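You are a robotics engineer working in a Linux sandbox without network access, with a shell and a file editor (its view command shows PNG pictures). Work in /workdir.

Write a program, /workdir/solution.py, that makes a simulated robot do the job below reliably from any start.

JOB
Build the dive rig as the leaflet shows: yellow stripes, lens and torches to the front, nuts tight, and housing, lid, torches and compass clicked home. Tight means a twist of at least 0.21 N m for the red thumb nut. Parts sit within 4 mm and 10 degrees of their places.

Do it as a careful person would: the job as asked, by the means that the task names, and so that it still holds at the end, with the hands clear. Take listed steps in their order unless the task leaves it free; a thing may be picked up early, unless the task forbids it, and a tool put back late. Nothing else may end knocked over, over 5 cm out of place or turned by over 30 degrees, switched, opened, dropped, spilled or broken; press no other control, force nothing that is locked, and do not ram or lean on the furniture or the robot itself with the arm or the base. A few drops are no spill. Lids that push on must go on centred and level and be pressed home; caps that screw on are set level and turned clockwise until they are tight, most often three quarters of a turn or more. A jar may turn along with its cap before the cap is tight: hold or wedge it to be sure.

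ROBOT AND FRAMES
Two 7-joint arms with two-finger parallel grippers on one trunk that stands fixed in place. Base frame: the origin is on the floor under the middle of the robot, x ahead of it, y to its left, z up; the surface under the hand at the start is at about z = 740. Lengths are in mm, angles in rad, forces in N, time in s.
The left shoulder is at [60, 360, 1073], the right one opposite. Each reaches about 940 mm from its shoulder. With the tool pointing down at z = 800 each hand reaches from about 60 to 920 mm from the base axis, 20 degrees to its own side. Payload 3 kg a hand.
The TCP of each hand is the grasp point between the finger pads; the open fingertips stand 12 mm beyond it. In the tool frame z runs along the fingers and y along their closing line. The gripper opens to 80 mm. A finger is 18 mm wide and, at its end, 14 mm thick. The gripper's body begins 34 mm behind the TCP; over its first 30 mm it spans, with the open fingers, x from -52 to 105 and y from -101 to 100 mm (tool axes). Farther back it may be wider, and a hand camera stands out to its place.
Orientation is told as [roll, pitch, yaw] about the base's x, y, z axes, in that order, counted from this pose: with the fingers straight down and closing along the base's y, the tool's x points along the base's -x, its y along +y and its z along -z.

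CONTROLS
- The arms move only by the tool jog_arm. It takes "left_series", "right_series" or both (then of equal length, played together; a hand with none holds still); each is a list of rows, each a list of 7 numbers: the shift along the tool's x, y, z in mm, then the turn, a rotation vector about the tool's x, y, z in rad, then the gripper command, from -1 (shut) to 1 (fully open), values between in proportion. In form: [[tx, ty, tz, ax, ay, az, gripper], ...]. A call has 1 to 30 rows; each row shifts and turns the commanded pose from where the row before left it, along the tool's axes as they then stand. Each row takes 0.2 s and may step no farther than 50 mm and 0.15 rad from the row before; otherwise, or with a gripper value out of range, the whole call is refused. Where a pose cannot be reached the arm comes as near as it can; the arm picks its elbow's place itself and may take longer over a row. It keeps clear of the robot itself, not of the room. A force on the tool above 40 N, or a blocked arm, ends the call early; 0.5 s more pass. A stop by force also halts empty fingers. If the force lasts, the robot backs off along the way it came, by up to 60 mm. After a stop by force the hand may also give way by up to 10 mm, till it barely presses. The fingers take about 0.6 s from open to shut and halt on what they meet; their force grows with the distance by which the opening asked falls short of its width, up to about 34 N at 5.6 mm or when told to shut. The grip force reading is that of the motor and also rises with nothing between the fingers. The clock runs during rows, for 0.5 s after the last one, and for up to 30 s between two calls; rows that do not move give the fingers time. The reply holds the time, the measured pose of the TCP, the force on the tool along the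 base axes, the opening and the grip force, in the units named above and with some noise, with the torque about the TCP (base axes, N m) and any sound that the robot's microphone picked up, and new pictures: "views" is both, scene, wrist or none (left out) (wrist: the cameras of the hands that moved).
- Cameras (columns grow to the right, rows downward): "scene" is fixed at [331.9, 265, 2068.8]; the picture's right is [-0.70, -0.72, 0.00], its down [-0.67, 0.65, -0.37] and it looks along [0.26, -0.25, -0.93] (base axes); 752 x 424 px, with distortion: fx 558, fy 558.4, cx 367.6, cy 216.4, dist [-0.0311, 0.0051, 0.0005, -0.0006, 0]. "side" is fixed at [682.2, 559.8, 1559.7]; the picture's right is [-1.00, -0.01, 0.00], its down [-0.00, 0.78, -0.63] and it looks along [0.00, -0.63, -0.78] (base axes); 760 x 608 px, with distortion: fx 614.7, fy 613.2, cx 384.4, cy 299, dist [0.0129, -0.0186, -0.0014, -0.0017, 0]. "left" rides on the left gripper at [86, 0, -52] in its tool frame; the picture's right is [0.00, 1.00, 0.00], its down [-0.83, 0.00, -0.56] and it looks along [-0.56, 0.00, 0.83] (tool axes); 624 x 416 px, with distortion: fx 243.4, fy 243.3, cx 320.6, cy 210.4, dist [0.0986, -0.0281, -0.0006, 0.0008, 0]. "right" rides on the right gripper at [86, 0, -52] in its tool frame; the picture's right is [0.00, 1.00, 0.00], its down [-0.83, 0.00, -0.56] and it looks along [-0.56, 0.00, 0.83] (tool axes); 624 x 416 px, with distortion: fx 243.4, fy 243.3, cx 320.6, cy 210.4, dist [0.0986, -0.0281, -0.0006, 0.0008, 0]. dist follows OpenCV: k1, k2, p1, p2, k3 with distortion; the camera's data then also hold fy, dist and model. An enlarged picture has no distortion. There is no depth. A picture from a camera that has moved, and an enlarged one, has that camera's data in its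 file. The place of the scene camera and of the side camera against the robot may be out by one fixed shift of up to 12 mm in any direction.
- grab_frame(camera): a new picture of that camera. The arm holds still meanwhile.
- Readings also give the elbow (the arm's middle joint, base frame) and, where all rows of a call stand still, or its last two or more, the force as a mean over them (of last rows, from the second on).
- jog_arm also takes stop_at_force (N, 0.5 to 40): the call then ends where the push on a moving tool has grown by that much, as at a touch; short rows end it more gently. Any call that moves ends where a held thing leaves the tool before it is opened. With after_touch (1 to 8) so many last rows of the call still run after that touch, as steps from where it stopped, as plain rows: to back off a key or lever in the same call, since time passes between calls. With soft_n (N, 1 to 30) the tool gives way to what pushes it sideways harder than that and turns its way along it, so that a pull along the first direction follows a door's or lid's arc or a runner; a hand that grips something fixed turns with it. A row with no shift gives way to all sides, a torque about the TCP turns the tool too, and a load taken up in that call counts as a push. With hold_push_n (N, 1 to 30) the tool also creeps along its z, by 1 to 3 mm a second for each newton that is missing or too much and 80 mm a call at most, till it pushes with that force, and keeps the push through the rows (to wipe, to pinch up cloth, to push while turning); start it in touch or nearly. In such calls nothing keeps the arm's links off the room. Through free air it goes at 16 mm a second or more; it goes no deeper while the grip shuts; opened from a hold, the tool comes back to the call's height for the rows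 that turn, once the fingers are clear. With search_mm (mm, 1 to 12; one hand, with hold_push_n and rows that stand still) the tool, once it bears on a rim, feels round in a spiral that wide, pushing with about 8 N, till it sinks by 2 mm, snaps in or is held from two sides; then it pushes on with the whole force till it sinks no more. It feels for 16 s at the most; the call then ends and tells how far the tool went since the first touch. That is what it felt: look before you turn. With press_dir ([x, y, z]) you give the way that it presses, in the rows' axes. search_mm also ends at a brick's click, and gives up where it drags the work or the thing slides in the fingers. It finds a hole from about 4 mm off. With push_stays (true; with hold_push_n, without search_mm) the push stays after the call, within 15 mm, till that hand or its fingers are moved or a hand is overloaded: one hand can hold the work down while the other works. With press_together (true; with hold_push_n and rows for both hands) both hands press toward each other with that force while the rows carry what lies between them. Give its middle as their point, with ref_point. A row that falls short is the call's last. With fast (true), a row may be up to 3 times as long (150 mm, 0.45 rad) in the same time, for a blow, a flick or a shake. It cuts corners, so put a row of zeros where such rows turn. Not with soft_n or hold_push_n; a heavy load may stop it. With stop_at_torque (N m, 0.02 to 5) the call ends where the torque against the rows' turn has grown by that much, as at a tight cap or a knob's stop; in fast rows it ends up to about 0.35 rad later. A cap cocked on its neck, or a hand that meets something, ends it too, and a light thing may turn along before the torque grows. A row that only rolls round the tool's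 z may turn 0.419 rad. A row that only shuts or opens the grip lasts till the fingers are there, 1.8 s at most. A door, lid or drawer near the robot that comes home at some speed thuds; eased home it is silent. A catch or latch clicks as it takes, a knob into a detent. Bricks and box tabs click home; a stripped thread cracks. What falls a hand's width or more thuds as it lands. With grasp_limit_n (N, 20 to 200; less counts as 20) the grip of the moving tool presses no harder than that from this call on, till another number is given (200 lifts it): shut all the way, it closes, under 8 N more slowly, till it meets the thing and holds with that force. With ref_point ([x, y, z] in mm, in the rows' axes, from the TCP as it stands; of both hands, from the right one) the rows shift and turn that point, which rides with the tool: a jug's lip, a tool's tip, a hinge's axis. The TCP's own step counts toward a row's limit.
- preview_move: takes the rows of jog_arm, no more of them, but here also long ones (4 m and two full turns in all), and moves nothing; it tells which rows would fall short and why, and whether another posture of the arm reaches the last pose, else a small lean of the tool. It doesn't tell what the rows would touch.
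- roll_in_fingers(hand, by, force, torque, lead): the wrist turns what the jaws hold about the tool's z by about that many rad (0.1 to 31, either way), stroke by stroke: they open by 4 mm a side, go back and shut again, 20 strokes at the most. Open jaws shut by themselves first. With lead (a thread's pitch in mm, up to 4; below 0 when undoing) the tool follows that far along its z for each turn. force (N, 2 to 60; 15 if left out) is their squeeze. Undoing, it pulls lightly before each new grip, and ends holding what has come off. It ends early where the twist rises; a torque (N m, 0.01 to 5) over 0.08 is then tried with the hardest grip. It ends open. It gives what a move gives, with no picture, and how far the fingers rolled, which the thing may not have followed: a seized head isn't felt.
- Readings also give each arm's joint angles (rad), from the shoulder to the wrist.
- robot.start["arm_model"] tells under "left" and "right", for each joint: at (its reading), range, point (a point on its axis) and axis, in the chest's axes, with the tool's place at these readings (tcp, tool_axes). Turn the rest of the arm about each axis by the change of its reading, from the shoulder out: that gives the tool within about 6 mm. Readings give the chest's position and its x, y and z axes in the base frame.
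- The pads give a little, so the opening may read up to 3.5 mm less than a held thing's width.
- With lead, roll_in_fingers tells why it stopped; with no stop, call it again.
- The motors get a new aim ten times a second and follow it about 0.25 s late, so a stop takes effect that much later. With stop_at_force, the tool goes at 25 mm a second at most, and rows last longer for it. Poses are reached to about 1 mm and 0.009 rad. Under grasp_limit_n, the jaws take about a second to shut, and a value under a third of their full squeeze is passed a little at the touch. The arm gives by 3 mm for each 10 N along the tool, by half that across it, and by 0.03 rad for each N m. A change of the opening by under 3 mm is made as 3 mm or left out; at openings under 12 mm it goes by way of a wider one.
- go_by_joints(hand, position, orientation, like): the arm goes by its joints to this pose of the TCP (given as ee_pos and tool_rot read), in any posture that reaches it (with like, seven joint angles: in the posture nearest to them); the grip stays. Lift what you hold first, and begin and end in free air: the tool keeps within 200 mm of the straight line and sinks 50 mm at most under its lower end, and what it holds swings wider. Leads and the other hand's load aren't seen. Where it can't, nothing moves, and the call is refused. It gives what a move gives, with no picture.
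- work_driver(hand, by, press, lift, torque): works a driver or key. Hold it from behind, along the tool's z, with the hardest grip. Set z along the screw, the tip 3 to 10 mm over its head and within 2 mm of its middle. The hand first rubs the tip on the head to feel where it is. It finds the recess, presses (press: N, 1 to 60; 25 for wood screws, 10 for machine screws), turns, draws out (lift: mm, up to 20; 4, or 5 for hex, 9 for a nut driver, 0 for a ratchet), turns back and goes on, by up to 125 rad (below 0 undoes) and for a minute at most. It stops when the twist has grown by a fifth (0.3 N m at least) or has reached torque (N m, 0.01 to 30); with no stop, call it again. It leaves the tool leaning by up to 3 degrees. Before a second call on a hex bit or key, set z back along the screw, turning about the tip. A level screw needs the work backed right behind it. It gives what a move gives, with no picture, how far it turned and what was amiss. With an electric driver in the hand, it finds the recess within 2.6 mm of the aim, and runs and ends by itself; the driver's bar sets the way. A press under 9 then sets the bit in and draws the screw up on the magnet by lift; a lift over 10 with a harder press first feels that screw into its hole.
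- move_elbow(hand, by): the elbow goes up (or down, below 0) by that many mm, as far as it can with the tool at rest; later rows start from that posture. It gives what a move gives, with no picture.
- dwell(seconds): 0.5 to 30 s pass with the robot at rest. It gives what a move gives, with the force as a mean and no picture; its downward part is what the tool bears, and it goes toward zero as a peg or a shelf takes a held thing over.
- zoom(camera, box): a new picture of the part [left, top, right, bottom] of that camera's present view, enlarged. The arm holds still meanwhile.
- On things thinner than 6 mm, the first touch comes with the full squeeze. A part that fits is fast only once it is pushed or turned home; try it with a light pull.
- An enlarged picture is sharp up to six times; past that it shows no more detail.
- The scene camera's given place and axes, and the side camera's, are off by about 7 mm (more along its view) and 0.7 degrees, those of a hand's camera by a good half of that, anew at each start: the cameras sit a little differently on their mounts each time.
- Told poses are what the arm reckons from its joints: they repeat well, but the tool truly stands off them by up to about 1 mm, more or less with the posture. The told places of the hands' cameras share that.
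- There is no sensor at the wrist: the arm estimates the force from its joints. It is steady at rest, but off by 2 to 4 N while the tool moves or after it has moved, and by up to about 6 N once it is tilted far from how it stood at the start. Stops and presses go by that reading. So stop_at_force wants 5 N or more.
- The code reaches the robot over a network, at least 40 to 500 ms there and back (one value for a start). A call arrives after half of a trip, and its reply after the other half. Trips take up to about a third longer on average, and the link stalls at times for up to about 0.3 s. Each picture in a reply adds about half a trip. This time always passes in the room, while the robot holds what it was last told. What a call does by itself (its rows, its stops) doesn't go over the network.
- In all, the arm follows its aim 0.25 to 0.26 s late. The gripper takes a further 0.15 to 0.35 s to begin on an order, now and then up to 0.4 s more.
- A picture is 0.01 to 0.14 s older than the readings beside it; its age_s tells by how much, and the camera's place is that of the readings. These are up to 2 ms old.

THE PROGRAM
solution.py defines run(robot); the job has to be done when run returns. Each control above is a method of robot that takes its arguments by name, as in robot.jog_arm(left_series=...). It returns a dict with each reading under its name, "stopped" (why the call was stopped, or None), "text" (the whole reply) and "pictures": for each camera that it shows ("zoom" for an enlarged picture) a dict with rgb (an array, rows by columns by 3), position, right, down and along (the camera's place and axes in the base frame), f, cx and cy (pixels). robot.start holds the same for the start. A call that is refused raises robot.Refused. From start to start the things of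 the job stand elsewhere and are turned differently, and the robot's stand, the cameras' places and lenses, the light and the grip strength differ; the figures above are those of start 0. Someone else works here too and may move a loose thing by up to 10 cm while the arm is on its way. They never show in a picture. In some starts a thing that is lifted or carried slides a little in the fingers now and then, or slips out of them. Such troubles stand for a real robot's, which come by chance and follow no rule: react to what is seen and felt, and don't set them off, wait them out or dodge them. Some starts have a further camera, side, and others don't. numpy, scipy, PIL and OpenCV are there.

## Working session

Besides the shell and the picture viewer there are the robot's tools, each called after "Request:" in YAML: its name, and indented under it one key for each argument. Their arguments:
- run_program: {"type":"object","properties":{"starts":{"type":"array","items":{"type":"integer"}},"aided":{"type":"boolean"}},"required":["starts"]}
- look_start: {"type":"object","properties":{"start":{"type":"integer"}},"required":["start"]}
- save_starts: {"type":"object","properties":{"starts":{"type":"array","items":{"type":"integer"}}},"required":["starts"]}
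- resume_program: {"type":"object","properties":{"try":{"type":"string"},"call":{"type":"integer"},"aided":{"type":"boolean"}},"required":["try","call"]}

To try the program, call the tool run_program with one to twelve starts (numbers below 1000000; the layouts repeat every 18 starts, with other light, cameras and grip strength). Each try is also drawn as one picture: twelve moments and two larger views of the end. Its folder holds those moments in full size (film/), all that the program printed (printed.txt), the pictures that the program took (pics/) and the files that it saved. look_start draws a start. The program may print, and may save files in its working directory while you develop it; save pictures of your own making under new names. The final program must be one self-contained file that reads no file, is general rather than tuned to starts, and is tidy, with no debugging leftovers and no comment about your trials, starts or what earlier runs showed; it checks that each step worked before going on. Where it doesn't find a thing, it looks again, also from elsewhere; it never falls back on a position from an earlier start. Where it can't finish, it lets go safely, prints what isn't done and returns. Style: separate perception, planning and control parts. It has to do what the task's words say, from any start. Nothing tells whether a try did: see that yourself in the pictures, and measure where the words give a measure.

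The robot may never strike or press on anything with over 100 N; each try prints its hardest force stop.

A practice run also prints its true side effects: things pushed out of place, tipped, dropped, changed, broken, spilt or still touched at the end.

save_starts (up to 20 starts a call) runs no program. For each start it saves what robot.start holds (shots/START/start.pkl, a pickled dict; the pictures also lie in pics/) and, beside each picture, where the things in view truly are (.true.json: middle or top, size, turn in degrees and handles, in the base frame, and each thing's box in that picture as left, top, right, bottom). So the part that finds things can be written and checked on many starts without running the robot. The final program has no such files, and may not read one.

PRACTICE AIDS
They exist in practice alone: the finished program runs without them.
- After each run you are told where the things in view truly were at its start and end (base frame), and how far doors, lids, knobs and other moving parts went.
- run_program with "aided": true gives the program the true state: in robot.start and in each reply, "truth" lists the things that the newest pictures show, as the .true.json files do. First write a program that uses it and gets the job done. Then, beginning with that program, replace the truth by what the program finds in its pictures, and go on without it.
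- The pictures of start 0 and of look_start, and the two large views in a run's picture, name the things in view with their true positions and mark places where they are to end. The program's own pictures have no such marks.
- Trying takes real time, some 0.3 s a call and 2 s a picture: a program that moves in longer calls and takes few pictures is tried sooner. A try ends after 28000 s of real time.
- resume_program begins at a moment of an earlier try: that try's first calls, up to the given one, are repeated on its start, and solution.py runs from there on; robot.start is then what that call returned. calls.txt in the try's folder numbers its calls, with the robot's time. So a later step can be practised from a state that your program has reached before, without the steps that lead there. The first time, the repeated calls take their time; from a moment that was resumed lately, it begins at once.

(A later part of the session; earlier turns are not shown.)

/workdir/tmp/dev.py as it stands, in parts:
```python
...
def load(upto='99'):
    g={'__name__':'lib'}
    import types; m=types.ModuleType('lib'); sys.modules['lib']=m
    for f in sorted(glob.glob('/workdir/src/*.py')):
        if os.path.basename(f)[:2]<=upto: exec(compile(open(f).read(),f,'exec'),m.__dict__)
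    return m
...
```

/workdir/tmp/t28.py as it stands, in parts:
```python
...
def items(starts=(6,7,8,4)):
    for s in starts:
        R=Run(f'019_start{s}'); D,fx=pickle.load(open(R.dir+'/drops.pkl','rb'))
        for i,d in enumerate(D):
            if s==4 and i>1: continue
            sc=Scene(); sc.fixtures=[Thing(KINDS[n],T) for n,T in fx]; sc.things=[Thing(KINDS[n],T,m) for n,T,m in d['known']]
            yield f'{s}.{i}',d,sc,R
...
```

View /workdir/tmp/ends.png

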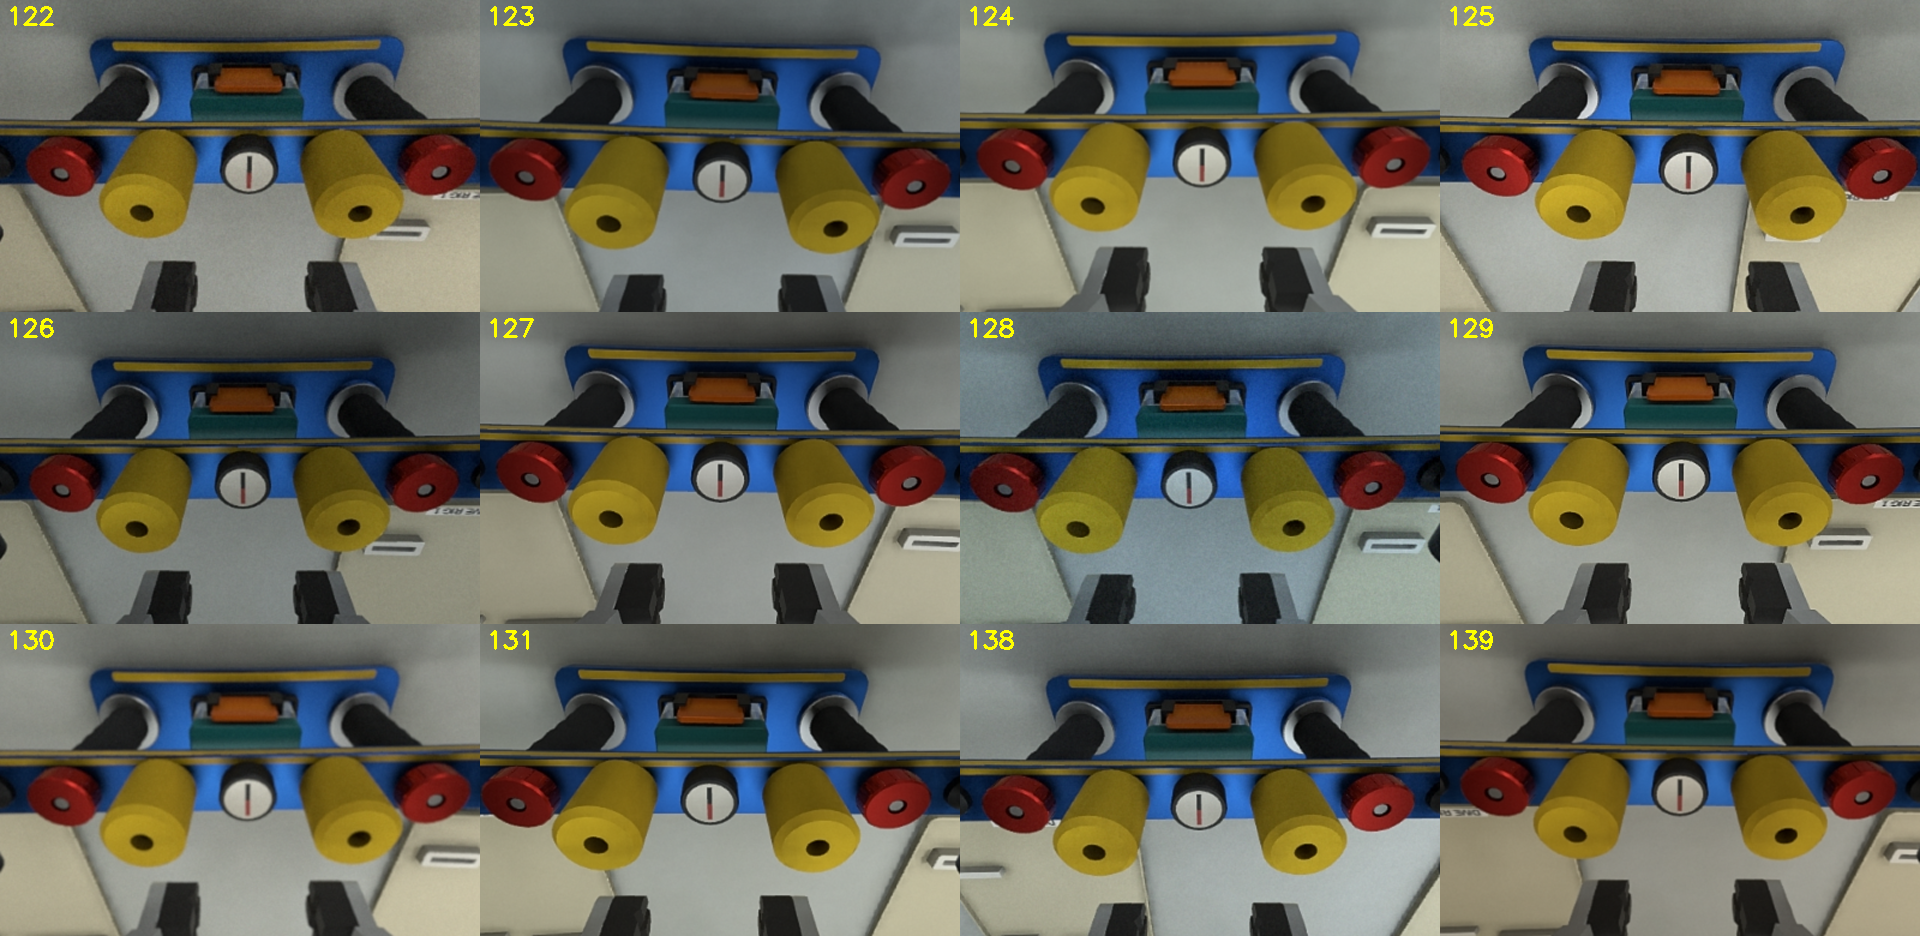

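View /workdir/runs/046_start125/film.png

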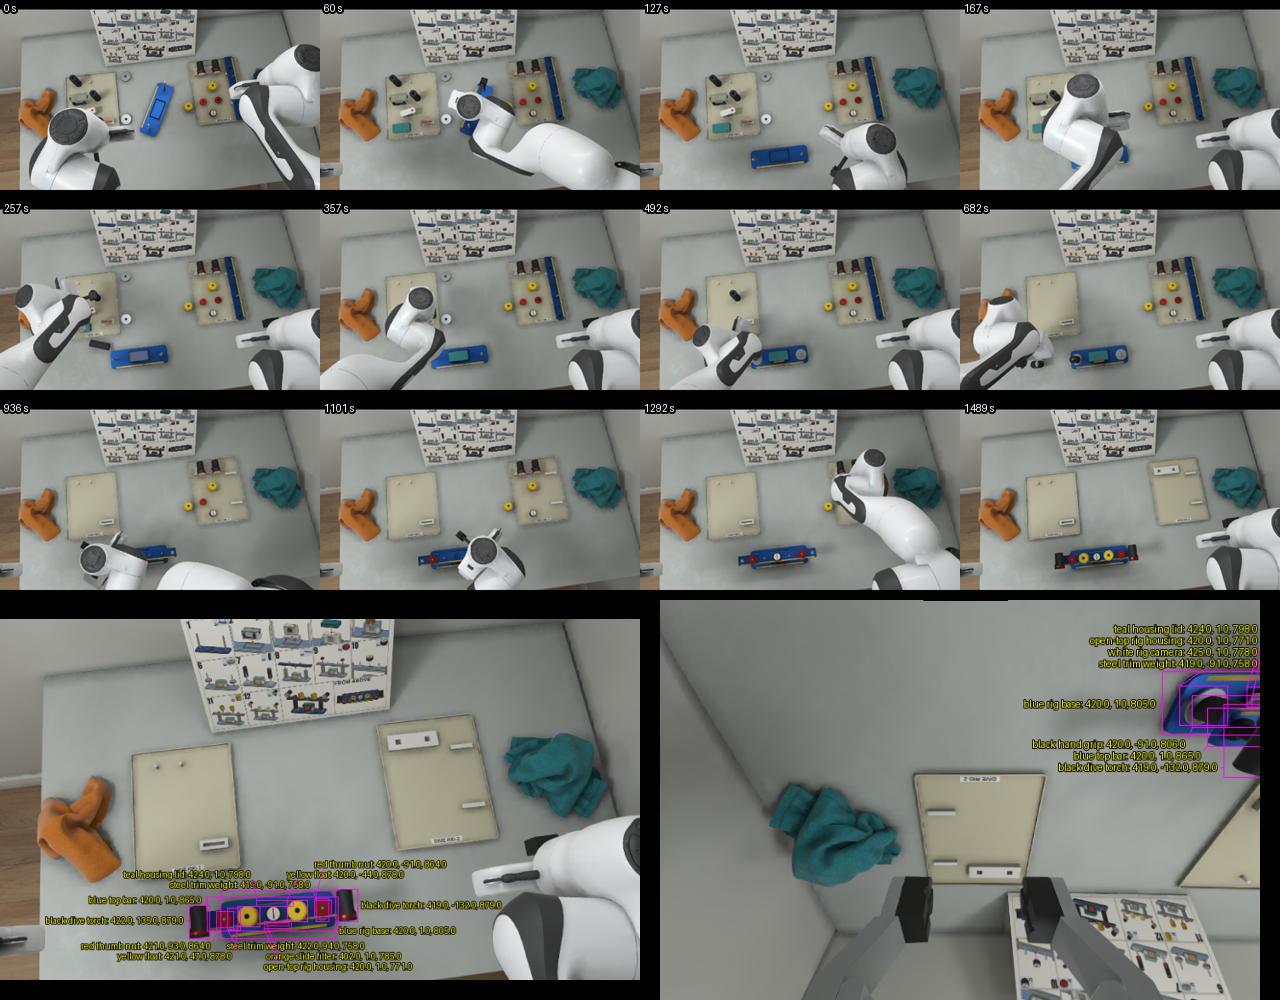

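```bash
cd /workdir && head -5 runs/046_start122/calls.txt; grep -n -i "torque\|click\|sound" runs/046_start122/calls.txt | head -40; cat src/42_steps.py | head -80; grep -n -A12 '"lid"' src/23_kinds.py | head -60; grep -n -A22 "def lid" src/21_parts.py
```

```text
1 1.9 s jog_arm
2 3.8 s jog_arm
3 5.2 s jog_arm
4 5.4 s zoom
5 7.0 s jog_arm


# ----------------------------------------------------------------------------
# Planning: the steps of the leaflet
# ----------------------------------------------------------------------------

@dataclass(eq=False)
class Step:
    """A part's seat in the frame of the part that carries it.

    entry is the height over the seat at which the two first meet; slide is how
    far the part may slide down by itself where the hand cannot follow; thread is
    how far it has to be screwed down; most_tilt is how far the tool may lean.
    """
    part: str
    carrier: str
    seat: np.ndarray
    entry: float
    slide: float = 0.0
    clicks: bool = False
    thread: float = 0.0
    hides_rig: bool = False
    most_tilt: float = 0.63

    def goals(self, seat):
        poses = seat @ KINDS[self.part].headings
        return Goals(poses, poses, self.slide, self.most_tilt)


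STEPS = [
    Step("housing", "base", pose(y=4, z=12), 8, clicks=True),
    Step("camera", "housing", pose(z=4), 34, slide=16),
    Step("lid", "housing", pose(z=38), 10, clicks=True),
    Step("filter", "housing", pose(y=-23.5, z=13), 23, slide=19, most_tilt=0.9),
    *[Step("weight", "base", T @ pose(z=12), 119, slide=90) for T in both(POST)],
    *[Step("grip", "base", T @ pose(z=24), 107, slide=8) for T in both(POST)],
    Step("bar", "base", pose(z=108), 23, hides_rig=True),
    *[Step("nut", "base", T @ pose(z=116), 15, thread=7.5, most_tilt=0.05) for T in both(POST)],
    Step("compass", "bar", pose(z=3), 5, clicks=True),
    *[Step("float", "bar", T @ pose(z=8), 27) for T in both(PIN)],
    *[Step("torch", "bar", T, 8, clicks=True) for T in both(SOCKET)],
]
47:    Kind("nut", 2, RED, 0), Kind("lid", 1, TEAL, 2), Kind("filter", 1, ORANGE, 2, foot=2, flips=True),
48-    Kind("torch", 2, RED, foot=4), Kind("camera", 1, RED), Kind("grip", 2, BLACK, 0, flips=True),
49-    Kind("compass", 1, BLACK), Kind("housing", 1, BLACK), Kind("weight", 2, STEEL, 0, flips=True))}
50-
51-
```

```bash
cd /workdir && python3 - <<'E'
import pickle,re,numpy as np
R=pickle.load(open('tmp/readings45.pkl','rb'))
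for d,o in R.items():
    t=[];cl=0;prev=None
    for i,n,r,k in o['R']:
        if n=='jog_arm' and k.get('stop_at_torque')==0.38:
            h='left' if k.get('left_series') else 'right'
            t.append((round(r[h+'_wrist_torque'][2]-prev[h+'_wrist_torque'][2],2),bool(r['stopped'])))
        cl+=len(re.findall('click',r['text']))
        prev=r
    print(d[5:],'clicks',cl,t)
for i,n,r,k in o['R']:
    if n=='jog_arm' and k.get('stop_at_torque')==0.38: print(r['text'][:700]); break
E
grep -n -i -B1 -A16 "lid" src/21_parts.py | head -60; ls runs/046_start122/pics | sed -n 1,400p | tr '\n' ' ' | cut -c1-1500
```

```text
045_start102 clicks 0 [(0.25, True), (0.05, False), (0.07, True), (-0.19, True), (-0.25, True), (-0.23, True)]
045_start103 clicks 0 [(0.15, False), (-0.21, True), (-0.2, True), (0.12, True), (-0.04, True)]
045_start106 clicks 0 [(-0.21, True), (-0.14, True), (0.24, False), (0.24, False), (0.03, False), (-0.09, False), (-0.12, True), (-0.09, True)]
045_start107 clicks 0 [(-0.16, True), (-0.21, True), (-0.02, False), (0.07, True), (-0.03, True)]
045_start108 clicks 0 [(-0.16, True), (-0.14, True), (-0.02, False), (0.16, True), (0.07, False), (-0.2, True), (-0.08, True)]
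045_start109 clicks 0 [(-0.15, True), (0.1, False), (0.25, False), (0.09, True), (-0.03, True), (-0.33, True), (-0.16, True)]
045_start112 clicks 0 [(0.04, False), (-0.01, True), (-0.1, True), (-0.07, False), (0.31, False), (-0.05, True), (-0.1, True)]
045_start113 clicks 0 [(-0.05, False), (0.05, False), (0.18, True), (0.2, False), (0.01, True), (-0.06, True), (0.03, False), (-0.29, True), (-0.15, True)]
045_start118 clicks 0 [(-0.18, True), (-0.06, True), (-0.01, True), (0.14, False), (-0.04, True), (-0.05, True)]
045_start119 clicks 0 [(0.13, False), (-0.34, True), (0.0, True), (-0.38, True), (-0.47, True)]
045_start120 clicks 0 [(-0.03, True), (-0.48, True), (0.03, True), (-0.21, True)]
045_start121 clicks 0 [(0.1, True), (0.0, True), (-0.02, True), (-0.27, True)]
t: 662.5
left_ee_pos: [420.2, 399.9, 1060.4]
left_tool_rot: [0.004, 0.0, -0.003]
left_ft_force: [0.0, 1.3, 0.7]
left_wrist_torque: [0.22, -0.06, -0.16]
left_width: 37.3
left_grip_force: 0.0
left_joint angles: [-0.094, -0.569, -0.014, 2.653, -0.012, 1.059, -0.105]
left_elbow: [-41.0, 352.1, 1384.0]
right_ee_pos: [472.3, 94.0, 873.8]
right_tool_rot: [-0.002, -0.002, 0.44]
right_ft_force: [-0.3, 0.5, 1.3]
right_wrist_torque: [-0.05, -0.1, -0.07]
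right_width: 28.3
right_grip_force: 36.1
right_joint angles: [1.056, 0.469, -0.23, 1.977, 0.155, 0.71, 0.291]
right_elbow: [182.2, -181.9, 1318.0]
right joints allow a turn about the tool's z of: [2.269, -4.538]
chest position: [-0.2, -0.2, 1072.9]
ches
17-def tube(colour, outer, inner, height, bevel):
18:    return Solid(colour, [(outer - bevel, 0), (outer, bevel), (outer, height - bevel),
19-                          (outer - bevel, height), (inner, height), (inner, 0)], ends="loop")
20-
21-
22-def hole(radius, top, bottom, at=pose(), core=(0.0, 0.0)):
23:    return Solid(ANY, [(radius + 0.8, top), (radius, top - 0.8), (radius, bottom)], core, at, "hole")
24-
25-
26-def tray(length, depth):
27:    return Solid(BEIGE, [(7, 0), (7, 10), (4.5, 10), (4.5, TRAY_FLOOR)], (length / 2 - 7, depth / 2 - 7))
28-
29-
30:SOLIDS = {
31-    "base": [
32-        slab(BLUE, (240, 76), (0.5, 12), 14.5, 0.6),
33-        slab(YELLOW, (200, 6), (11.9, 12.2), 2, at=pose(y=-33)),
34:        Solid(BLACK, [(5, 12), (5, 19), (4, 20), (2, 20), (0.8, 18.5), (0.8, 12)], (38, 19),
35-              pose(y=4), "loop"),
36:        *[Solid(STEEL, [(5, 12), (5, 115.5), (4, 116.5), (4, 130), (3, 131.2)], at=T) for T in both(POST)]],
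37-    "housing": [
38:        Solid(CLEAR, [(5, 0), (5, 37.4), (4.4, 38), (1.5, 38), (0.6, 37.2), (0.6, 4)], (33, 14), ends="loop"),
39-        *[slab(BLACK, (8.8, 9.2), (10.3, 35.8), at=T @ pose(y=-23.6)) for T in both(22.5)],
40-        slab(BLACK, (36.2, 9.2), (10.3, 12.7), at=pose(y=-23.6)),
41-        *[slab(BLACK, (1, 12), (22, 37), 0.2, at=T) for T in both(37.6)]],
42-    "camera": [
43-        slab(WHITE, (64, 26), (0, 44), 5.3, 1.2),
44-        slab(RED, (10, 8), (43.9, 44.3), 3.4, at=pose(20)),
45-        slab(BLACK, (25.8, 25.8), (12.9, 13.3), 4, at=pose(z=24) @ FORWARD),
46-        slab(BLACK, (52, 31), (-13.2, -12.9), at=pose(z=22.5) @ FORWARD)],
47:    "lid": [slab(TEAL, (76, 38), (0, 16), 5.4, 1.2), hole(0.6, 0, -12, pose(roll=pi), (33, 14))],
48-    "filter": [slab(ORANGE, (44, 40), (-2, 2), 4, at=pose(z=20) @ FORWARD)],
49-    "weight": [tube(STEEL, 23, 5.7, 12, 1)],
50-    "grip": [tube(BLACK, 14.8, 5.9, 84, 1.0)],
51-    "bar": [
52-        slab(BLUE, (296, 35.8), (0, 8), 5, 0.7),
53-        slab(YELLOW, (280, 3.6), (7.9, 8.2), 1, at=pose(y=-15.2)),
54-        slab(YELLOW, (280, 4.2), (17.8, 18.1), 1, at=pose(z=4) @ FORWARD),
55:        *[Solid(STEEL, [(4, 8), (4, 33.5), (2.5, 35)], at=T) for T in both(PIN)],
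56-        *[hole(5.8, 8, 0, T) for T in both(POST)],
57-        *[hole(1, 8, 0, T, (4.7, 4.7)) for T in both(SOCKET)],
58-        hole(12, 8, 3)],
59:    "nut": [Solid(RED, [(9.6, 0), (9.6, 3), (14.9, 5), (14.9, 14.8), (13.9, 16), (4.2, 16), (4.2, 0)],
60-                  ends="loop")],
61-    "compass": [
62:        Solid([BLACK] * 6 + [WHITE], [(10.5, 0), (10.5, 5), (14.9, 5), (14.9, 18), (13.9, 19), (12, 19)]),
63-        slab(RED, (2.4, 10), (18.9, 19.2), at=pose(y=5)),
64-        slab(BLACK, (2.4, 10), (18.9, 19.2), at=pose(y=-5))],
65-    "float": [tube(YELLOW, 17.9, 4.7, 44, 3)],
66-    "torch": [
67:        Solid([BLACK] * 5 + [RED, BLACK, BLACK, BLACK, STEEL, ANY],
68-              [(12.8, -28), (14.9, -26), (14.9, 9), (17.9, 14), (17.9, 17), (17.9, 22), (17.9, 27),
69-               (16.9, 28), (15, 28), (5, 28)], at=pose(z=44) @ FORWARD),
70:        Solid(BLACK, [(10.8, 8), (10.8, 12), (6.8, 15), (6.8, 30)]),
71-        slab(STEEL, (10, 10), (0, 8))],
72-    "first tray": [
73-        tray(228, 288),
74-        slab(WHITE, (62, 22), (4, 16), 2, at=pose(62, -87)),
75:        *[Solid(WHITE, [(3.5, 4), (3.5, 20), (2, 21.5)], at=pose(x, 105)) for x in (-56, 0)]],
76-    "second tray": [
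000_left.json 000_left.png 000_right.json 000_right.png 000_scene.json 000_scene.png 000_side.json 000_side.png 005_zoom.json 005_zoom.png 007_zoom.json 007_zoom.png 009_left.json 009_left.png 010_left.json 010_left.png 011_zoom.json 011_zoom.png 014_left.json 014_left.png 015_zoom.json 015_zoom.png 021_zoom.json 021_zoom.png 023_zoom.json 023_zoom.png 026_right.json 026_right.png 027_right.json 027_right.png 028_zoom.json 028_zoom.png 030_right.json 030_right.png 031_zoom.json 031_zoom.png 035_right.json 035_right.png 039_right.json 039_right.png 046_right.json 046_right.png 052_right.json 052_right.png 059_left.json 059_left.png 062_left.json 062_left.png 070_left.json 070_left.png 076_left.json 076_left.png 081_left.json 081_left.png 085_left.json 085_left.png 091_left.json 091_left.png 092_zoom.json 092_zoom.png 094_left.json 094_left.png 095_zoom.json 095_zoom.png 105_left.json 105_left.png 106_zoom.json 106_zoom.png 110_left.json 110_left.png 113_left.json 113_left.png 119_left.json 119_left.png 120_zoom.json 120_zoom.png 122_left.json 122_left.png 123_zoom.json 123_zoom.png 131_left.json 131_left.png 132_zoom.json 132_zoom.png 136_left.json 136_left.png 139_left.json 139_left.png 145_left.json 145_left.png 150_left.json 150_left.png 153_left.json 153_left.png 157_left.json 157_left.png 161_left.json 161_left.png 163_left.json 163_left.png 166_zoom.json 166_zoom.png 168_zoom.json 168_zoom.png 170_zoom.json 170_zoom.png 173_left.json 173_left.png 177_left.json 177_left.p
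```

```bash
cd /workdir && ls tmp/x_* ; ls runs | sed 's/_start.*//' | uniq -c | tr '\n' ';'; grep -l "stop_at_torque\|torque" tmp/*.py; cat tmp/hooks.py; sed -n 1,260p src/50_arm.py
```

```text
tmp/x_compass.py
tmp/x_drops.py
tmp/x_fuzz.py
tmp/x_once.py
tmp/x_short.py
      1 002;      1 003;      1 004;      1 005;      1 006;      1 007;      1 008;      1 010;     10 011;      1 012;      1 013;      1 014;      1 015;      1 016;      1 017;      4 018;      4 019;      8 020;      1 021;      1 022;      8 023;      8 024;      1 025;      8 026;      4 027;      8 028;      1 029;     12 030;      2 031;      1 032;      1 033;      1 034;      1 035;      4 036;      8 037;     12 038;      4 039;      1 040;     12 041;      1 042;      1 043;     12 044;     12 045;     12 046;tmp/base_exp.py
tmp/dev.py
tmp/final_030.py
tmp/final_037.py
tmp/final_038.py
tmp/final_040.py
tmp/final_046.py
tmp/t23.py


# ---- development hooks ----
import pickle, time, traceback, os
np.set_printoptions(precision=3, suppress=True, linewidth=200)
_LOG = []; _OUT = []; _T0 = time.process_time()
def _fmt(a):
    if isinstance(a, Fit):
        p = '' if a.pose is None else ' @%.1f,%.1f,%.1f y%.1f l%.2f' % (*a.pose[:3, 3], np.degrees(heading(a.pose)), lean(a.pose))
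        return '#%d ' % getattr(a, 'number', -1) + 'e%.2f c%.2f n%d in%.1f x=%s%s' % (a.edges, a.colours, a.count, a.in_picture, ','.join('%.3g' % round(v, 3 if abs(v) < .095 else 2) for v in a.x), p)
    return '%.2f' % a if isinstance(a, float) else str(a)
def TRACE(*a):
    _OUT.append('[%d] ' % len(_LOG) + ' '.join(map(_fmt, a)))
_KNOWN = ('t:', 'left_', 'right_', 'chest ', 'left joints', 'right joints')
class _Rec:
    def __init__(s, robot): s._r = robot; s.start = robot.start; s.Refused = robot.Refused
    def __getattr__(s, name):
        def call(**k):
            r = getattr(s._r, name)(**k)
            _LOG.append((name, k, dict(r)))
            if name not in ('zoom', 'grab_frame'):
                extra = [l for l in r['text'].split('\n') if l.strip() and not l.startswith(_KNOWN + ('stops so far', 'stopped in'))]
                if extra or r['stopped']: TRACE('   !', name, r.get('t'), (r['stopped'] or '')[:110], '|', ' / '.join(extra)[:330])
            return r
        return call
_FITS = []
_view_init, _fit_pose = View.__init__, fit_pose
def _vi(self, *a, **k): _view_init(self, *a, **k); self.number = len(_LOG) - 1
View.__init__ = _vi
def _names(bodies): return [(next((n for n, k in KINDS.items() if k.__dict__.get('shape') is s), None), T) for s, T in bodies]
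def fit_pose(views, bodies, sigma, others=(), frame=None, **o):
    r = _fit_pose(views, bodies, sigma, others, frame, **o); r.number = len(_FITS)
    _FITS.append(dict(views=[(v.number, v.pose, v.grey) for v in views], bodies=_names(bodies), others=_names(others), sigma=sigma, frame=frame, pose=r.pose, score=r.score))
    return r
def _state(b):
    return dict(fix=[(t.kind.name, t.pose) for t in b.scene.fixtures], things=[(t.kind.name, t.pose, t.mounted) for t in b.scene.things],
                arms=[(a.mount, a.grey, a.asked) for a in b.arms], loads=[(b.scene.things.index(a.load), a.in_hand, a.held_width) if a.load in b.scene.things else None for a in b.arms], done={STEPS.index(k): b.scene.things.index(v) for k, v in b.done.items()}, clicked=[STEPS.index(k) for k in b.clicked], lost=[(t.kind.name, t.pose) for t in b.scene.lost], start=_START[0], calls=len(_LOG) + _OFFSET[0])
def _restore(b, st):
    b.scene.fixtures = [Thing(KINDS[n], T) for n, T in st['fix']]; b.scene.things = [Thing(KINDS[n], T, m) for n, T, m in st['things']]
    for a, (m, g, k) in zip(b.arms, st['arms']): a.mount, a.grey, a.asked = m, g, k
    for a, l in zip(b.arms, st.get('loads', ())):
        if l: a.load, a.in_hand, a.held_width = b.scene.things[l[0]], l[1], l[2]
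    b.done = {STEPS[k]: (min(b.scene.named(STEPS[k].part, True), key=lambda t: gap_between(t.pose, b.seat(STEPS[k]))) if v is True else b.scene.things[v]) for k, v in st['done'].items()}
    b.clicked = {STEPS[k] for k in st.get('clicked', [k for k in st['done'] if STEPS[k].clicks])}; b.scene.lost = [Thing(KINDS[n], T) for n, T in st.get('lost', ())]
_STATES = {}; _START = []; _OFFSET = [0]
def CHECKPOINT(b, name):
    name = name or 'T%d' % len(_LOG); _STATES[name] = _state(b); TRACE('=====', name, 't=%s' % b.link.reading['t'], 'cpu %.0f' % (time.process_time() - _T0))
    if name == STOP: raise SystemExit
def run(robot):
    robot = _Rec(robot); st = pickle.loads(RESUME) if RESUME else None
    if st: robot.start = {**st['start'], **robot.start}; _OFFSET[0] = st['calls']
    _START.append({k: v for k, v in robot.start.items() if k not in ('pictures', 'truth')})
    try:
        b = Builder(robot)
        if st:
            _restore(b, st)
            for a in b.arms: b.persist(b.empty_hand, a)
        try: b.build()
        except Trouble as e: _OUT.append('GAVE UP %s' % e); print(_OUT[-1])
        b.withdraw(); print('not done', b.not_done())
    except SystemExit: pass
    except Trouble as e: _OUT.append('GAVE UP %s' % e); print(_OUT[-1])
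    except BaseException: _OUT.append(traceback.format_exc()[-1200:]); print(_OUT[-1][-200:])
    finally:
        open('trace.txt', 'w').write('\n'.join(_OUT) + '\n'); pickle.dump(_STATES, open('states.pkl', 'wb'))
        for n, k, r in _LOG:
            for p in r['pictures'].values(): p['rgb'] = cv2.imencode('.jpg', np.asarray(p['rgb']), [1, 97])[1]
        pickle.dump((_START[0], _LOG, _FITS), open('log.pkl', 'wb')); print('calls', len(_LOG), 't', b.link.reading['t'], 'cpu %.0f' % (time.process_time() - _T0))


# ----------------------------------------------------------------------------
# Control: one arm
# ----------------------------------------------------------------------------

class Trouble(Exception):
    """Something did not go as planned."""


class Missing(Trouble):
    """A thing is nowhere to be seen."""


class Link:
    """The robot and its newest readings."""

    def __init__(self, robot):
        self.robot, self.reading = robot, robot.start
        self.clicks = 0

    def call(self, control, **arguments):
        try:
            reply = getattr(self.robot, control)(**arguments)
        except self.robot.Refused as refusal:
            raise Trouble(f"{control} was refused: {refusal}") from None
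        if "left_ee_pos" in reply:
            self.reading = reply
        lines = reply["text"].splitlines()
        self.clicks += any(line.startswith("heard") and ("snap" in line or "click" in line) for line in lines)
        for line in lines:
            if " leant on " in line:
                print(f"Warning: {line}.")
        return reply


def eased(length, stride, ramp_rows=3):
    """Shares of a way, row by row, that start and end gently with no row over the stride."""
    for count in range(1, 1000):
        steps = np.minimum(np.minimum(np.arange(count) + 1, count - np.arange(count)), ramp_rows)
        if steps.sum() * stride / ramp_rows >= length:
            return np.cumsum(steps) / steps.sum()


class Arm:
    """An arm with its gripper and its camera."""
    SHUT = 0.0
    FINGER_BOX = [135, 235, 505, 415]

    def __init__(self, link, side):
        self.link, self.side = link, side
        start = link.reading
        chest = pose(*start["chest position"])
        chest[:3, :3] = np.transpose(start["chest axes"])
        self.linkage = Linkage(start["arm_model"][side], chest)
        self.asked = float(WIDEST)
        self.mount, self.grey = CAMERA_MOUNT, None
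        self.load = self.in_hand = self.held_width = None
        self.fell_short = False

    def read(self, name):
        return np.array(self.link.reading[f"{self.side}_{name}"])

    @property
    def tool(self):
        return tool_at(*self.read("ee_pos"), *self.read("tool_rot")[::-1])

    @property
    def width(self):
        return float(self.read("width"))

    @property
    def push(self):
        """The upward force on the tool."""
        return float(self.read("ft_force")[2])

    @property
    def holds(self):
        """Whether the fingers still have something between them."""
        return self.width > max(self.held_width - 6, 1.0)

    @property
    def is_cramped(self):
        """Whether the arm has fallen short of a pose, or its shoulder has twisted round."""
        return self.fell_short or abs(self.read("joint angles")[2]) > 1.2

    def jog(self, steps, **options):
        """Play these shifts and turns, a row each. Tells why the arm stopped, if it did."""
        rows = [[*np.round(step, 5).tolist(), self.asked / 40 - 1] for step in steps]
        stopped = None
        while rows and not stopped:
            count = 30 if len(rows) <= 30 or len(rows) > 33 else 26
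            stopped = self.link.call("jog_arm", **{f"{self.side}_series": rows[:count]}, **options)["stopped"]
            rows = rows[count:]
        self.carry_along()
        return stopped

    def follow(self, way, rest=1, **options):
        """Lead the tool through these poses."""
        moves = [inv(A) @ B for A, B in zip([self.tool] + way, way)] + [np.eye(4)] * rest
        return self.jog([np.r_[D[:3, 3], turn_between(np.eye(4), D)] for D in moves], **options)

    def roll(self, angle, stride=0.41, **options):
        """Turn the tool about its own axis; seen from above, a positive angle is clockwise."""
        turns = np.diff(np.r_[0, eased(abs(angle), stride, 2)]) * angle
        return self.jog([[0, 0, 0, 0, 0, turn] for turn in turns], **options)

    def carry_along(self):
        if self.load:
            self.load.pose = self.tool @ self.in_hand

    def line(self, goal, start=None, stride=40.0):
        start = self.tool if start is None else start
        length = max(gap_between(start, goal), stride * norm(turn_between(start, goal)) / 0.1)
        return [blend(start, goal, share) for share in eased(length, stride)]

    def sweep(self, start, goal, stride):
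        """A straight way, as a function of its share, on which the wrist turns within its range."""
        a, b = bearings(start), bearings(goal)
        b[3] = a[3] + self.linkage.turn_to(start, self.read("joint angles"), goal)
        length = max(norm(b[:3] - a[:3]), (abs(b[3] - a[3]) + norm(b[4:] - a[4:])) * stride / 0.135)
        return (lambda share: from_bearings(a + share * (b - a))), length

    def go(self, way):
        """Move through free air."""
        stopped, goal = self.follow(way), way[-1]
        if not stopped and not is_near(self.tool, goal, 4, 0.04) and gap_between(self.tool, goal) < 20:
            stopped = self.follow(self.line(goal))
        if stopped:
            raise Trouble(f"the {self.side} arm did not get through ({stopped})")
        if not is_near(self.tool, goal, 4, 0.04):
            self.fell_short = True
            self.linkage.shunned.append(goal)
            raise Trouble(f"the {self.side} arm fell short of where it was to go")

    def lift_elbow(self):
        """Bring the elbow back over the arm if it has crept to one side."""
        off = self.linkage.elbow(self.tool) - self.read("elbow")
        if norm(off) > 70 and off[2] > 4:
            self.link.call("move_elbow", hand=self.side, by=float(off[2]))

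    def go_by_joints(self, goal):
        """Go through free air to a tool pose, in the easy posture for it."""
        self.fell_short = False
        TRACE("by joints", self.side, self.tool[:3, 3].round(), self.read("elbow"), goal[:3, 3].round(), bool(self.load))
        reply = self.link.call("go_by_joints", hand=self.side, position=goal[:3, 3].tolist(),
                               orientation=Rotation.from_matrix((goal @ TOOL_DOWN)[:3, :3]).as_euler("xyz").tolist(),
                               like=self.linkage.postures(goal[None])[0][0].tolist())
        self.carry_along()
        if not is_near(self.tool, goal, 10, 0.1):
            raise Trouble(f"the {self.side} arm did not get through ({reply['stopped']})")

    def unwind(self, goal):
        """Take up the easy posture for a tool pose, unless the arm is nearly in it."""
        if self.is_cramped or np.abs(self.read("joint angles") - self.linkage.postures(goal[None])[0]).max() > 0.8:
            self.go_by_joints(goal)

    def feel(self, goal, force=9.0, slow=0.0):
        """Move straight till a touch, slowly over the last bit. Tells whether it touched."""
        start, length = self.tool, gap_between(self.tool, goal)
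        brisk = max(1 - slow / max(length, 0.1), 0.0)
        count = int(max(brisk * length / 8, norm(turn_between(start, goal)) / 0.03)) + 1
        shares = np.r_[np.linspace(0, brisk, count + 1)[1:] if brisk else [],
                       np.linspace(brisk, 1, int(min(slow, length) / 1.2) + 2)[1:] if slow else []]
        return bool(self.follow([blend(start, goal, share) for share in shares], stop_at_force=force))

    def feel_round(self, force=12.0, reach=3.0):
        """From a touch on a rim, feel round in a spiral for the opening and push down into it."""
        self.follow([], rest=2, hold_push_n=force, search_mm=reach, press_dir=(-self.tool[2, :3]).round(4).tolist())

    def press(self, force, free):
        """Push down with this force over the free reading, then ease off."""
        self.feel(raised(self.tool, -0.55 * force), float(np.clip(force - self.push + free, 5, 40)), slow=20)
        TRACE("pressed", self.read("ft_force"), self.link.clicks)
        for _ in range(3):
            if self.push - free > 6:
                self.follow([raised(self.tool, 0.4 * (self.push - free))], rest=2)

    def set_fingers(self, opening):
        self.asked = float(np.clip(opening, self.SHUT, WIDEST))
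        for _ in range(2):
            if not self.follow([], rest=2):
                break

    def view(self, picture):
        view = View(picture, self.tool @ self.mount, self.grey)
        view.blockers = [(finger_shape(round(self.width)), self.tool)]
        return view

    def wide_view(self):
        return self.view(self.link.call("grab_frame", camera=self.side)["pictures"][self.side])

    def zoomed_view(self, box):
        return self.view(self.link.call("zoom", camera=self.side, box=box)["pictures"]["zoom"])

    def view_of(self, points):
        """An enlarged view that takes in these points."""
        local = apply(inv(self.tool @ self.mount), points)
        uv = np.clip(local[:, :2] / np.maximum(local[:, 2:], 20) * 243 + [312, 208], 0, [624, 416])
        size = np.clip((np.ptp(uv, axis=0) / [3, 2]).max() * 1.1 + 15, 60, 208) * np.array([3, 2])
        corner = np.clip((uv.min(axis=0) + uv.max(axis=0) - size) / 2, 0, [624, 416] - size)
        return self.zoomed_view(np.r_[corner, corner + size].astype(int).tolist())

    def calibrate(self):
        """Learn how the camera sits and how it shows the table. Tells whether that worked."""
        shots = []
        for opening in (60, 20):
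            self.set_fingers(opening)
            picture = self.link.call("zoom", camera=self.side, box=self.FINGER_BOX)["pictures"]["zoom"]
            shots.append((View(picture), (opening + self.width) / 2))
        self.set_fingers(WIDEST)
        self.grey = np.median(self.wide_view().rgb[20:110, 200:420], axis=(0, 1))
        mount = camera_mount(shots)
        self.mount = self.mount if mount is None else mount
        return mount is not None
```

```bash
cd /workdir && python3 - <<'E'
import pickle,re,numpy as np
R=pickle.load(open('tmp/readings45.pkl','rb'))
for d in ['runs/045_start112','runs/045_start121','runs/045_start118']:
    o=R[d]; prev=None; print(d)
    for i,n,r,k in o['R']:
        if n=='jog_arm' and k.get('stop_at_torque'):
            h='left' if k.get('left_series') else 'right'
            dq=r[h+'_joint angles'][6]-prev[h+'_joint angles'][6]
            print(i,h,k['stop_at_torque'],'turned %.3f'%dq,'Tz',prev[h+'_wrist_torque'][2],'->',r[h+'_wrist_torque'][2],'w',r[h+'_width'],'grip',r[h+'_grip_force'],(r['stopped'] or '')[:150])
        prev=r
E
```

```text
runs/045_start112
372 right 0.45 turned 4.584 Tz 0.17 -> -0.01 w 29.4 grip 17.3 
381 right 0.45 turned 4.583 Tz 0.04 -> 0.02 w 28.8 grip 17.0 
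390 right 0.45 turned 4.585 Tz 0.07 -> 0.06 w 29.4 grip 17.7 
399 right 0.45 turned 4.585 Tz 0.04 -> 0.02 w 28.8 grip 16.9 
408 right 0.45 turned 4.594 Tz 0.01 -> 0.03 w 29.4 grip 17.9 
417 right 0.25 turned 4.587 Tz 0.07 -> 0.16 w 28.8 grip 17.3 
426 right 0.25 turned 3.920 Tz 0.02 -> 0.19 w 29.4 grip 17.6 stopped in row 13 (right hand): the torque grew by the amount asked; the commanded pose is now the measured one
435 right 0.38 turned 0.738 Tz 0.07 -> 0.11 w 28.8 grip 29.2 
444 right 0.25 turned 2.789 Tz 0.05 -> -0.43 w 28.8 grip 15.6 stopped in row 9 (right hand): the torque grew by the amount asked; the commanded pose is now the measured one
450 right 0.38 turned 0.059 Tz -0.05 -> -0.06 w 28.5 grip 29.0 stopped in row 3 (right hand): the torque grew by the amount asked; the commanded pose is now the measured one
456 right 0.38 turned 0.077 Tz 0.08 -> -0.02 w 28.5 grip 29.5 stopped in row 3 (right hand): the torque grew by the amount asked; the commanded pose is now the measured one
489 right 0.45 turned 4.962 Tz -0.02 -> 0.12 w 29.4 grip 17.3 
498 right 0.45 turned 4.953 Tz 0.03 -> 0.01 w 28.8 grip 16.9 
507 right 0.45 turned 4.959 Tz 0.07 -> 0.03 w 29.4 grip 16.9 
516 right 0.45 turned 4.960 Tz 0.03 -> 0.04 w 28.8 grip 17.5 
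525 right 0.45 turned 4.951 Tz 0.09 -> 0.3 w 29.4 grip 17.5 
534 right 0.25 turned 4.953 Tz -0.01 -> 0.01 w 29.0 grip 16.2 
543 right 0.25 turned 4.964 Tz 0.11 -> -0.06 w 29.2 grip 19.6 
552 right 0.25 turned 0.562 Tz -0.03 -> 0.08 w 28.8 grip 18.5 stopped in row 4 (right hand): the torque grew by the amount asked; the commanded pose is now the measured one
558 right 0.38 turned 0.791 Tz 0.14 -> 0.07 w 28.5 grip 29.1 
567 right 0.25 turned 0.805 Tz -0.1 -> 0.13 w 29.2 grip 17.3 stopped in row 4 (right hand): the torque grew by the amount asked; the commanded pose is now the measured one
573 right 0.38 turned 0.782 Tz -0.07 -> 0.24 w 28.8 grip 28.5 
582 right 0.25 turned 0.128 Tz 0.05 -> -0.03 w 29.2 grip 15.4 stopped in row 3 (right hand): the torque grew by the amount asked; the commanded pose is now the measured one
588 right 0.38 turned 0.087 Tz 0.03 -> -0.02 w 28.8 grip 29.2 stopped in row 3 (right hand): the torque grew by the amount asked; the commanded pose is now the measured one
594 right 0.38 turned 0.117 Tz 0.2 -> 0.1 w 29.2 grip 28.9 stopped in row 4 (right hand): the torque grew by the amount asked; the commanded pose is now the measured one
runs/045_start121
309 right 0.45 turned 4.595 Tz 0.04 -> 0.08 w 28.7 grip 18.2 
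318 right 0.45 turned 4.597 Tz -0.05 -> 0.1 w 29.5 grip 17.4 
327 right 0.45 turned 4.603 Tz -0.18 -> -0.18 w 28.7 grip 17.4 
336 right 0.45 turned 4.583 Tz -0.06 -> -0.06 w 29.5 grip 18.1 
345 right 0.45 turned 4.592 Tz -0.28 -> -0.27 w 28.7 grip 17.7 
354 right 0.25 turned 4.595 Tz 0.01 -> -0.12 w 29.4 grip 17.7 
363 right 0.25 turned 4.592 Tz -0.22 -> -0.07 w 28.7 grip 17.6 
372 right 0.25 turned 2.686 Tz -0.14 -> -0.23 w 28.9 grip 20.4 stopped in row 9 (right hand): the torque grew by the amount asked; the commanded pose is now the measured one
378 right 0.38 turned 0.462 Tz -0.17 -> -0.07 w 28.3 grip 36.1 stopped in row 12 (right hand): the torque grew by the amount asked; the commanded pose is now the measured one
384 right 0.38 turned 0.031 Tz -0.09 -> -0.09 w 28.3 grip 36.0 stopped in row 3 (right hand): the torque grew by the amount asked; the commanded pose is now the measured one
417 right 0.45 turned 4.845 Tz -0.09 -> -0.01 w 29.5 grip 17.6 
426 right 0.45 turned 4.841 Tz -0.27 -> -0.04 w 28.7 grip 20.8 
435 right 0.45 turned 4.829 Tz 0.07 -> -0.02 w 29.5 grip 17.4 
444 right 0.45 turned 4.833 Tz -0.02 -> -0.14 w 28.7 grip 17.6 
453 right 0.45 turned 4.822 Tz -0.12 -> -0.01 w 29.5 grip 17.2 
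462 right 0.25 turned 4.831 Tz -0.12 -> 0.03 w 28.7 grip 20.9 
471 right 0.25 turned 4.817 Tz -0.03 -> 0.04 w 29.4 grip 17.2 
480 right 0.25 turned 4.817 Tz 0.12 -> 0.17 w 29.4 grip 19.8 
489 right 0.25 turned 0.096 Tz -0.28 -> 0.12 w 28.7 grip 16.8 stopped in row 2 (right hand): the torque grew by the amount asked; the commanded pose is now the measured one
495 right 0.38 turned 0.049 Tz -0.15 -> -0.17 w 28.3 grip 36.1 stopped in row 3 (right hand): the torque grew by the amount asked; the commanded pose is now the measured one
501 right 0.38 turned 0.021 Tz 0.12 -> -0.15 w 28.3 grip 35.6 stopped in row 3 (right hand): the torque grew by the amount asked; the commanded pose is now the measured one
runs/045_start118
336 right 0.45 turned 4.659 Tz 0.01 -> 0.07 w 29.4 grip 17.9 
345 right 0.45 turned 4.663 Tz 0.02 -> -0.01 w 28.8 grip 17.2 
354 right 0.45 turned 4.639 Tz 0.03 -> 0.12 w 29.4 grip 18.0 
363 right 0.45 turned 4.647 Tz 0.04 -> -0.03 w 28.8 grip 17.3 
372 right 0.45 turned 4.653 Tz 0.11 -> 0.08 w 29.4 grip 17.5 
381 right 0.25 turned 4.639 Tz 0.12 -> 0.03 w 28.8 grip 17.1 
390 right 0.25 turned 4.639 Tz 0.1 -> -0.04 w 29.4 grip 17.7 
399 right 0.25 turned 3.148 Tz 0.05 -> 0.04 w 29.4 grip 15.6 stopped in row 11 (right hand): the torque grew by the amount asked; the commanded pose is now the measured one
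405 right 0.38 turned 0.577 Tz 0.23 -> 0.05 w 28.5 grip 36.5 stopped in row 14 (right hand): the torque grew by the amount asked; the commanded pose is now the measured one
411 right 0.38 turned 0.011 Tz 0.19 -> 0.13 w 28.5 grip 36.7 stopped in row 3 (right hand): the torque grew by the amount asked; the commanded pose is now the measured one
444 right 0.45 turned 4.971 Tz 0.19 -> 0.07 w 29.4 grip 17.9 
453 right 0.45 turned 4.978 Tz 0.14 -> 0.08 w 28.8 grip 18.4 
462 right 0.45 turned 4.962 Tz 0.02 -> 0.0 w 29.4 grip 17.3 
471 right 0.45 turned 4.963 Tz 0.02 -> 0.04 w 28.8 grip 17.2 
480 right 0.45 turned 4.974 Tz 0.04 -> 0.07 w 29.4 grip 18.4 
489 right 0.25 turned 4.973 Tz -0.04 -> 0.01 w 28.8 grip 17.7 
498 right 0.25 turned 4.955 Tz -0.01 -> 0.04 w 29.4 grip 17.9 
507 right 0.25 turned 3.089 Tz 0.02 -> 0.02 w 28.8 grip 18.0 stopped in row 10 (right hand): the torque grew by the amount asked; the commanded pose is now the measured one
513 right 0.38 turned 0.045 Tz -0.05 -> -0.06 w 28.5 grip 36.8 stopped in row 3 (right hand): the torque grew by the amount asked; the commanded pose is now the measured one
519 right 0.38 turned 0.787 Tz 0.19 -> 0.33 w 29.1 grip 37.1 
528 right 0.25 turned 1.201 Tz -0.06 -> 0.03 w 28.8 grip 17.6 stopped in row 5 (right hand): the torque grew by the amount asked; the commanded pose is now the measured one
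534 right 0.38 turned 0.515 Tz 0.12 -> 0.08 w 28.5 grip 37.1 stopped in row 13 (right hand): the torque grew by the amount asked; the commanded pose is now the measured one
540 right 0.38 turned 0.548 Tz 0.21 -> 0.16 w 28.5 grip 37.2 stopped in row 13 (right hand): the torque grew by the amount asked; the commanded pose is now the measured one
```

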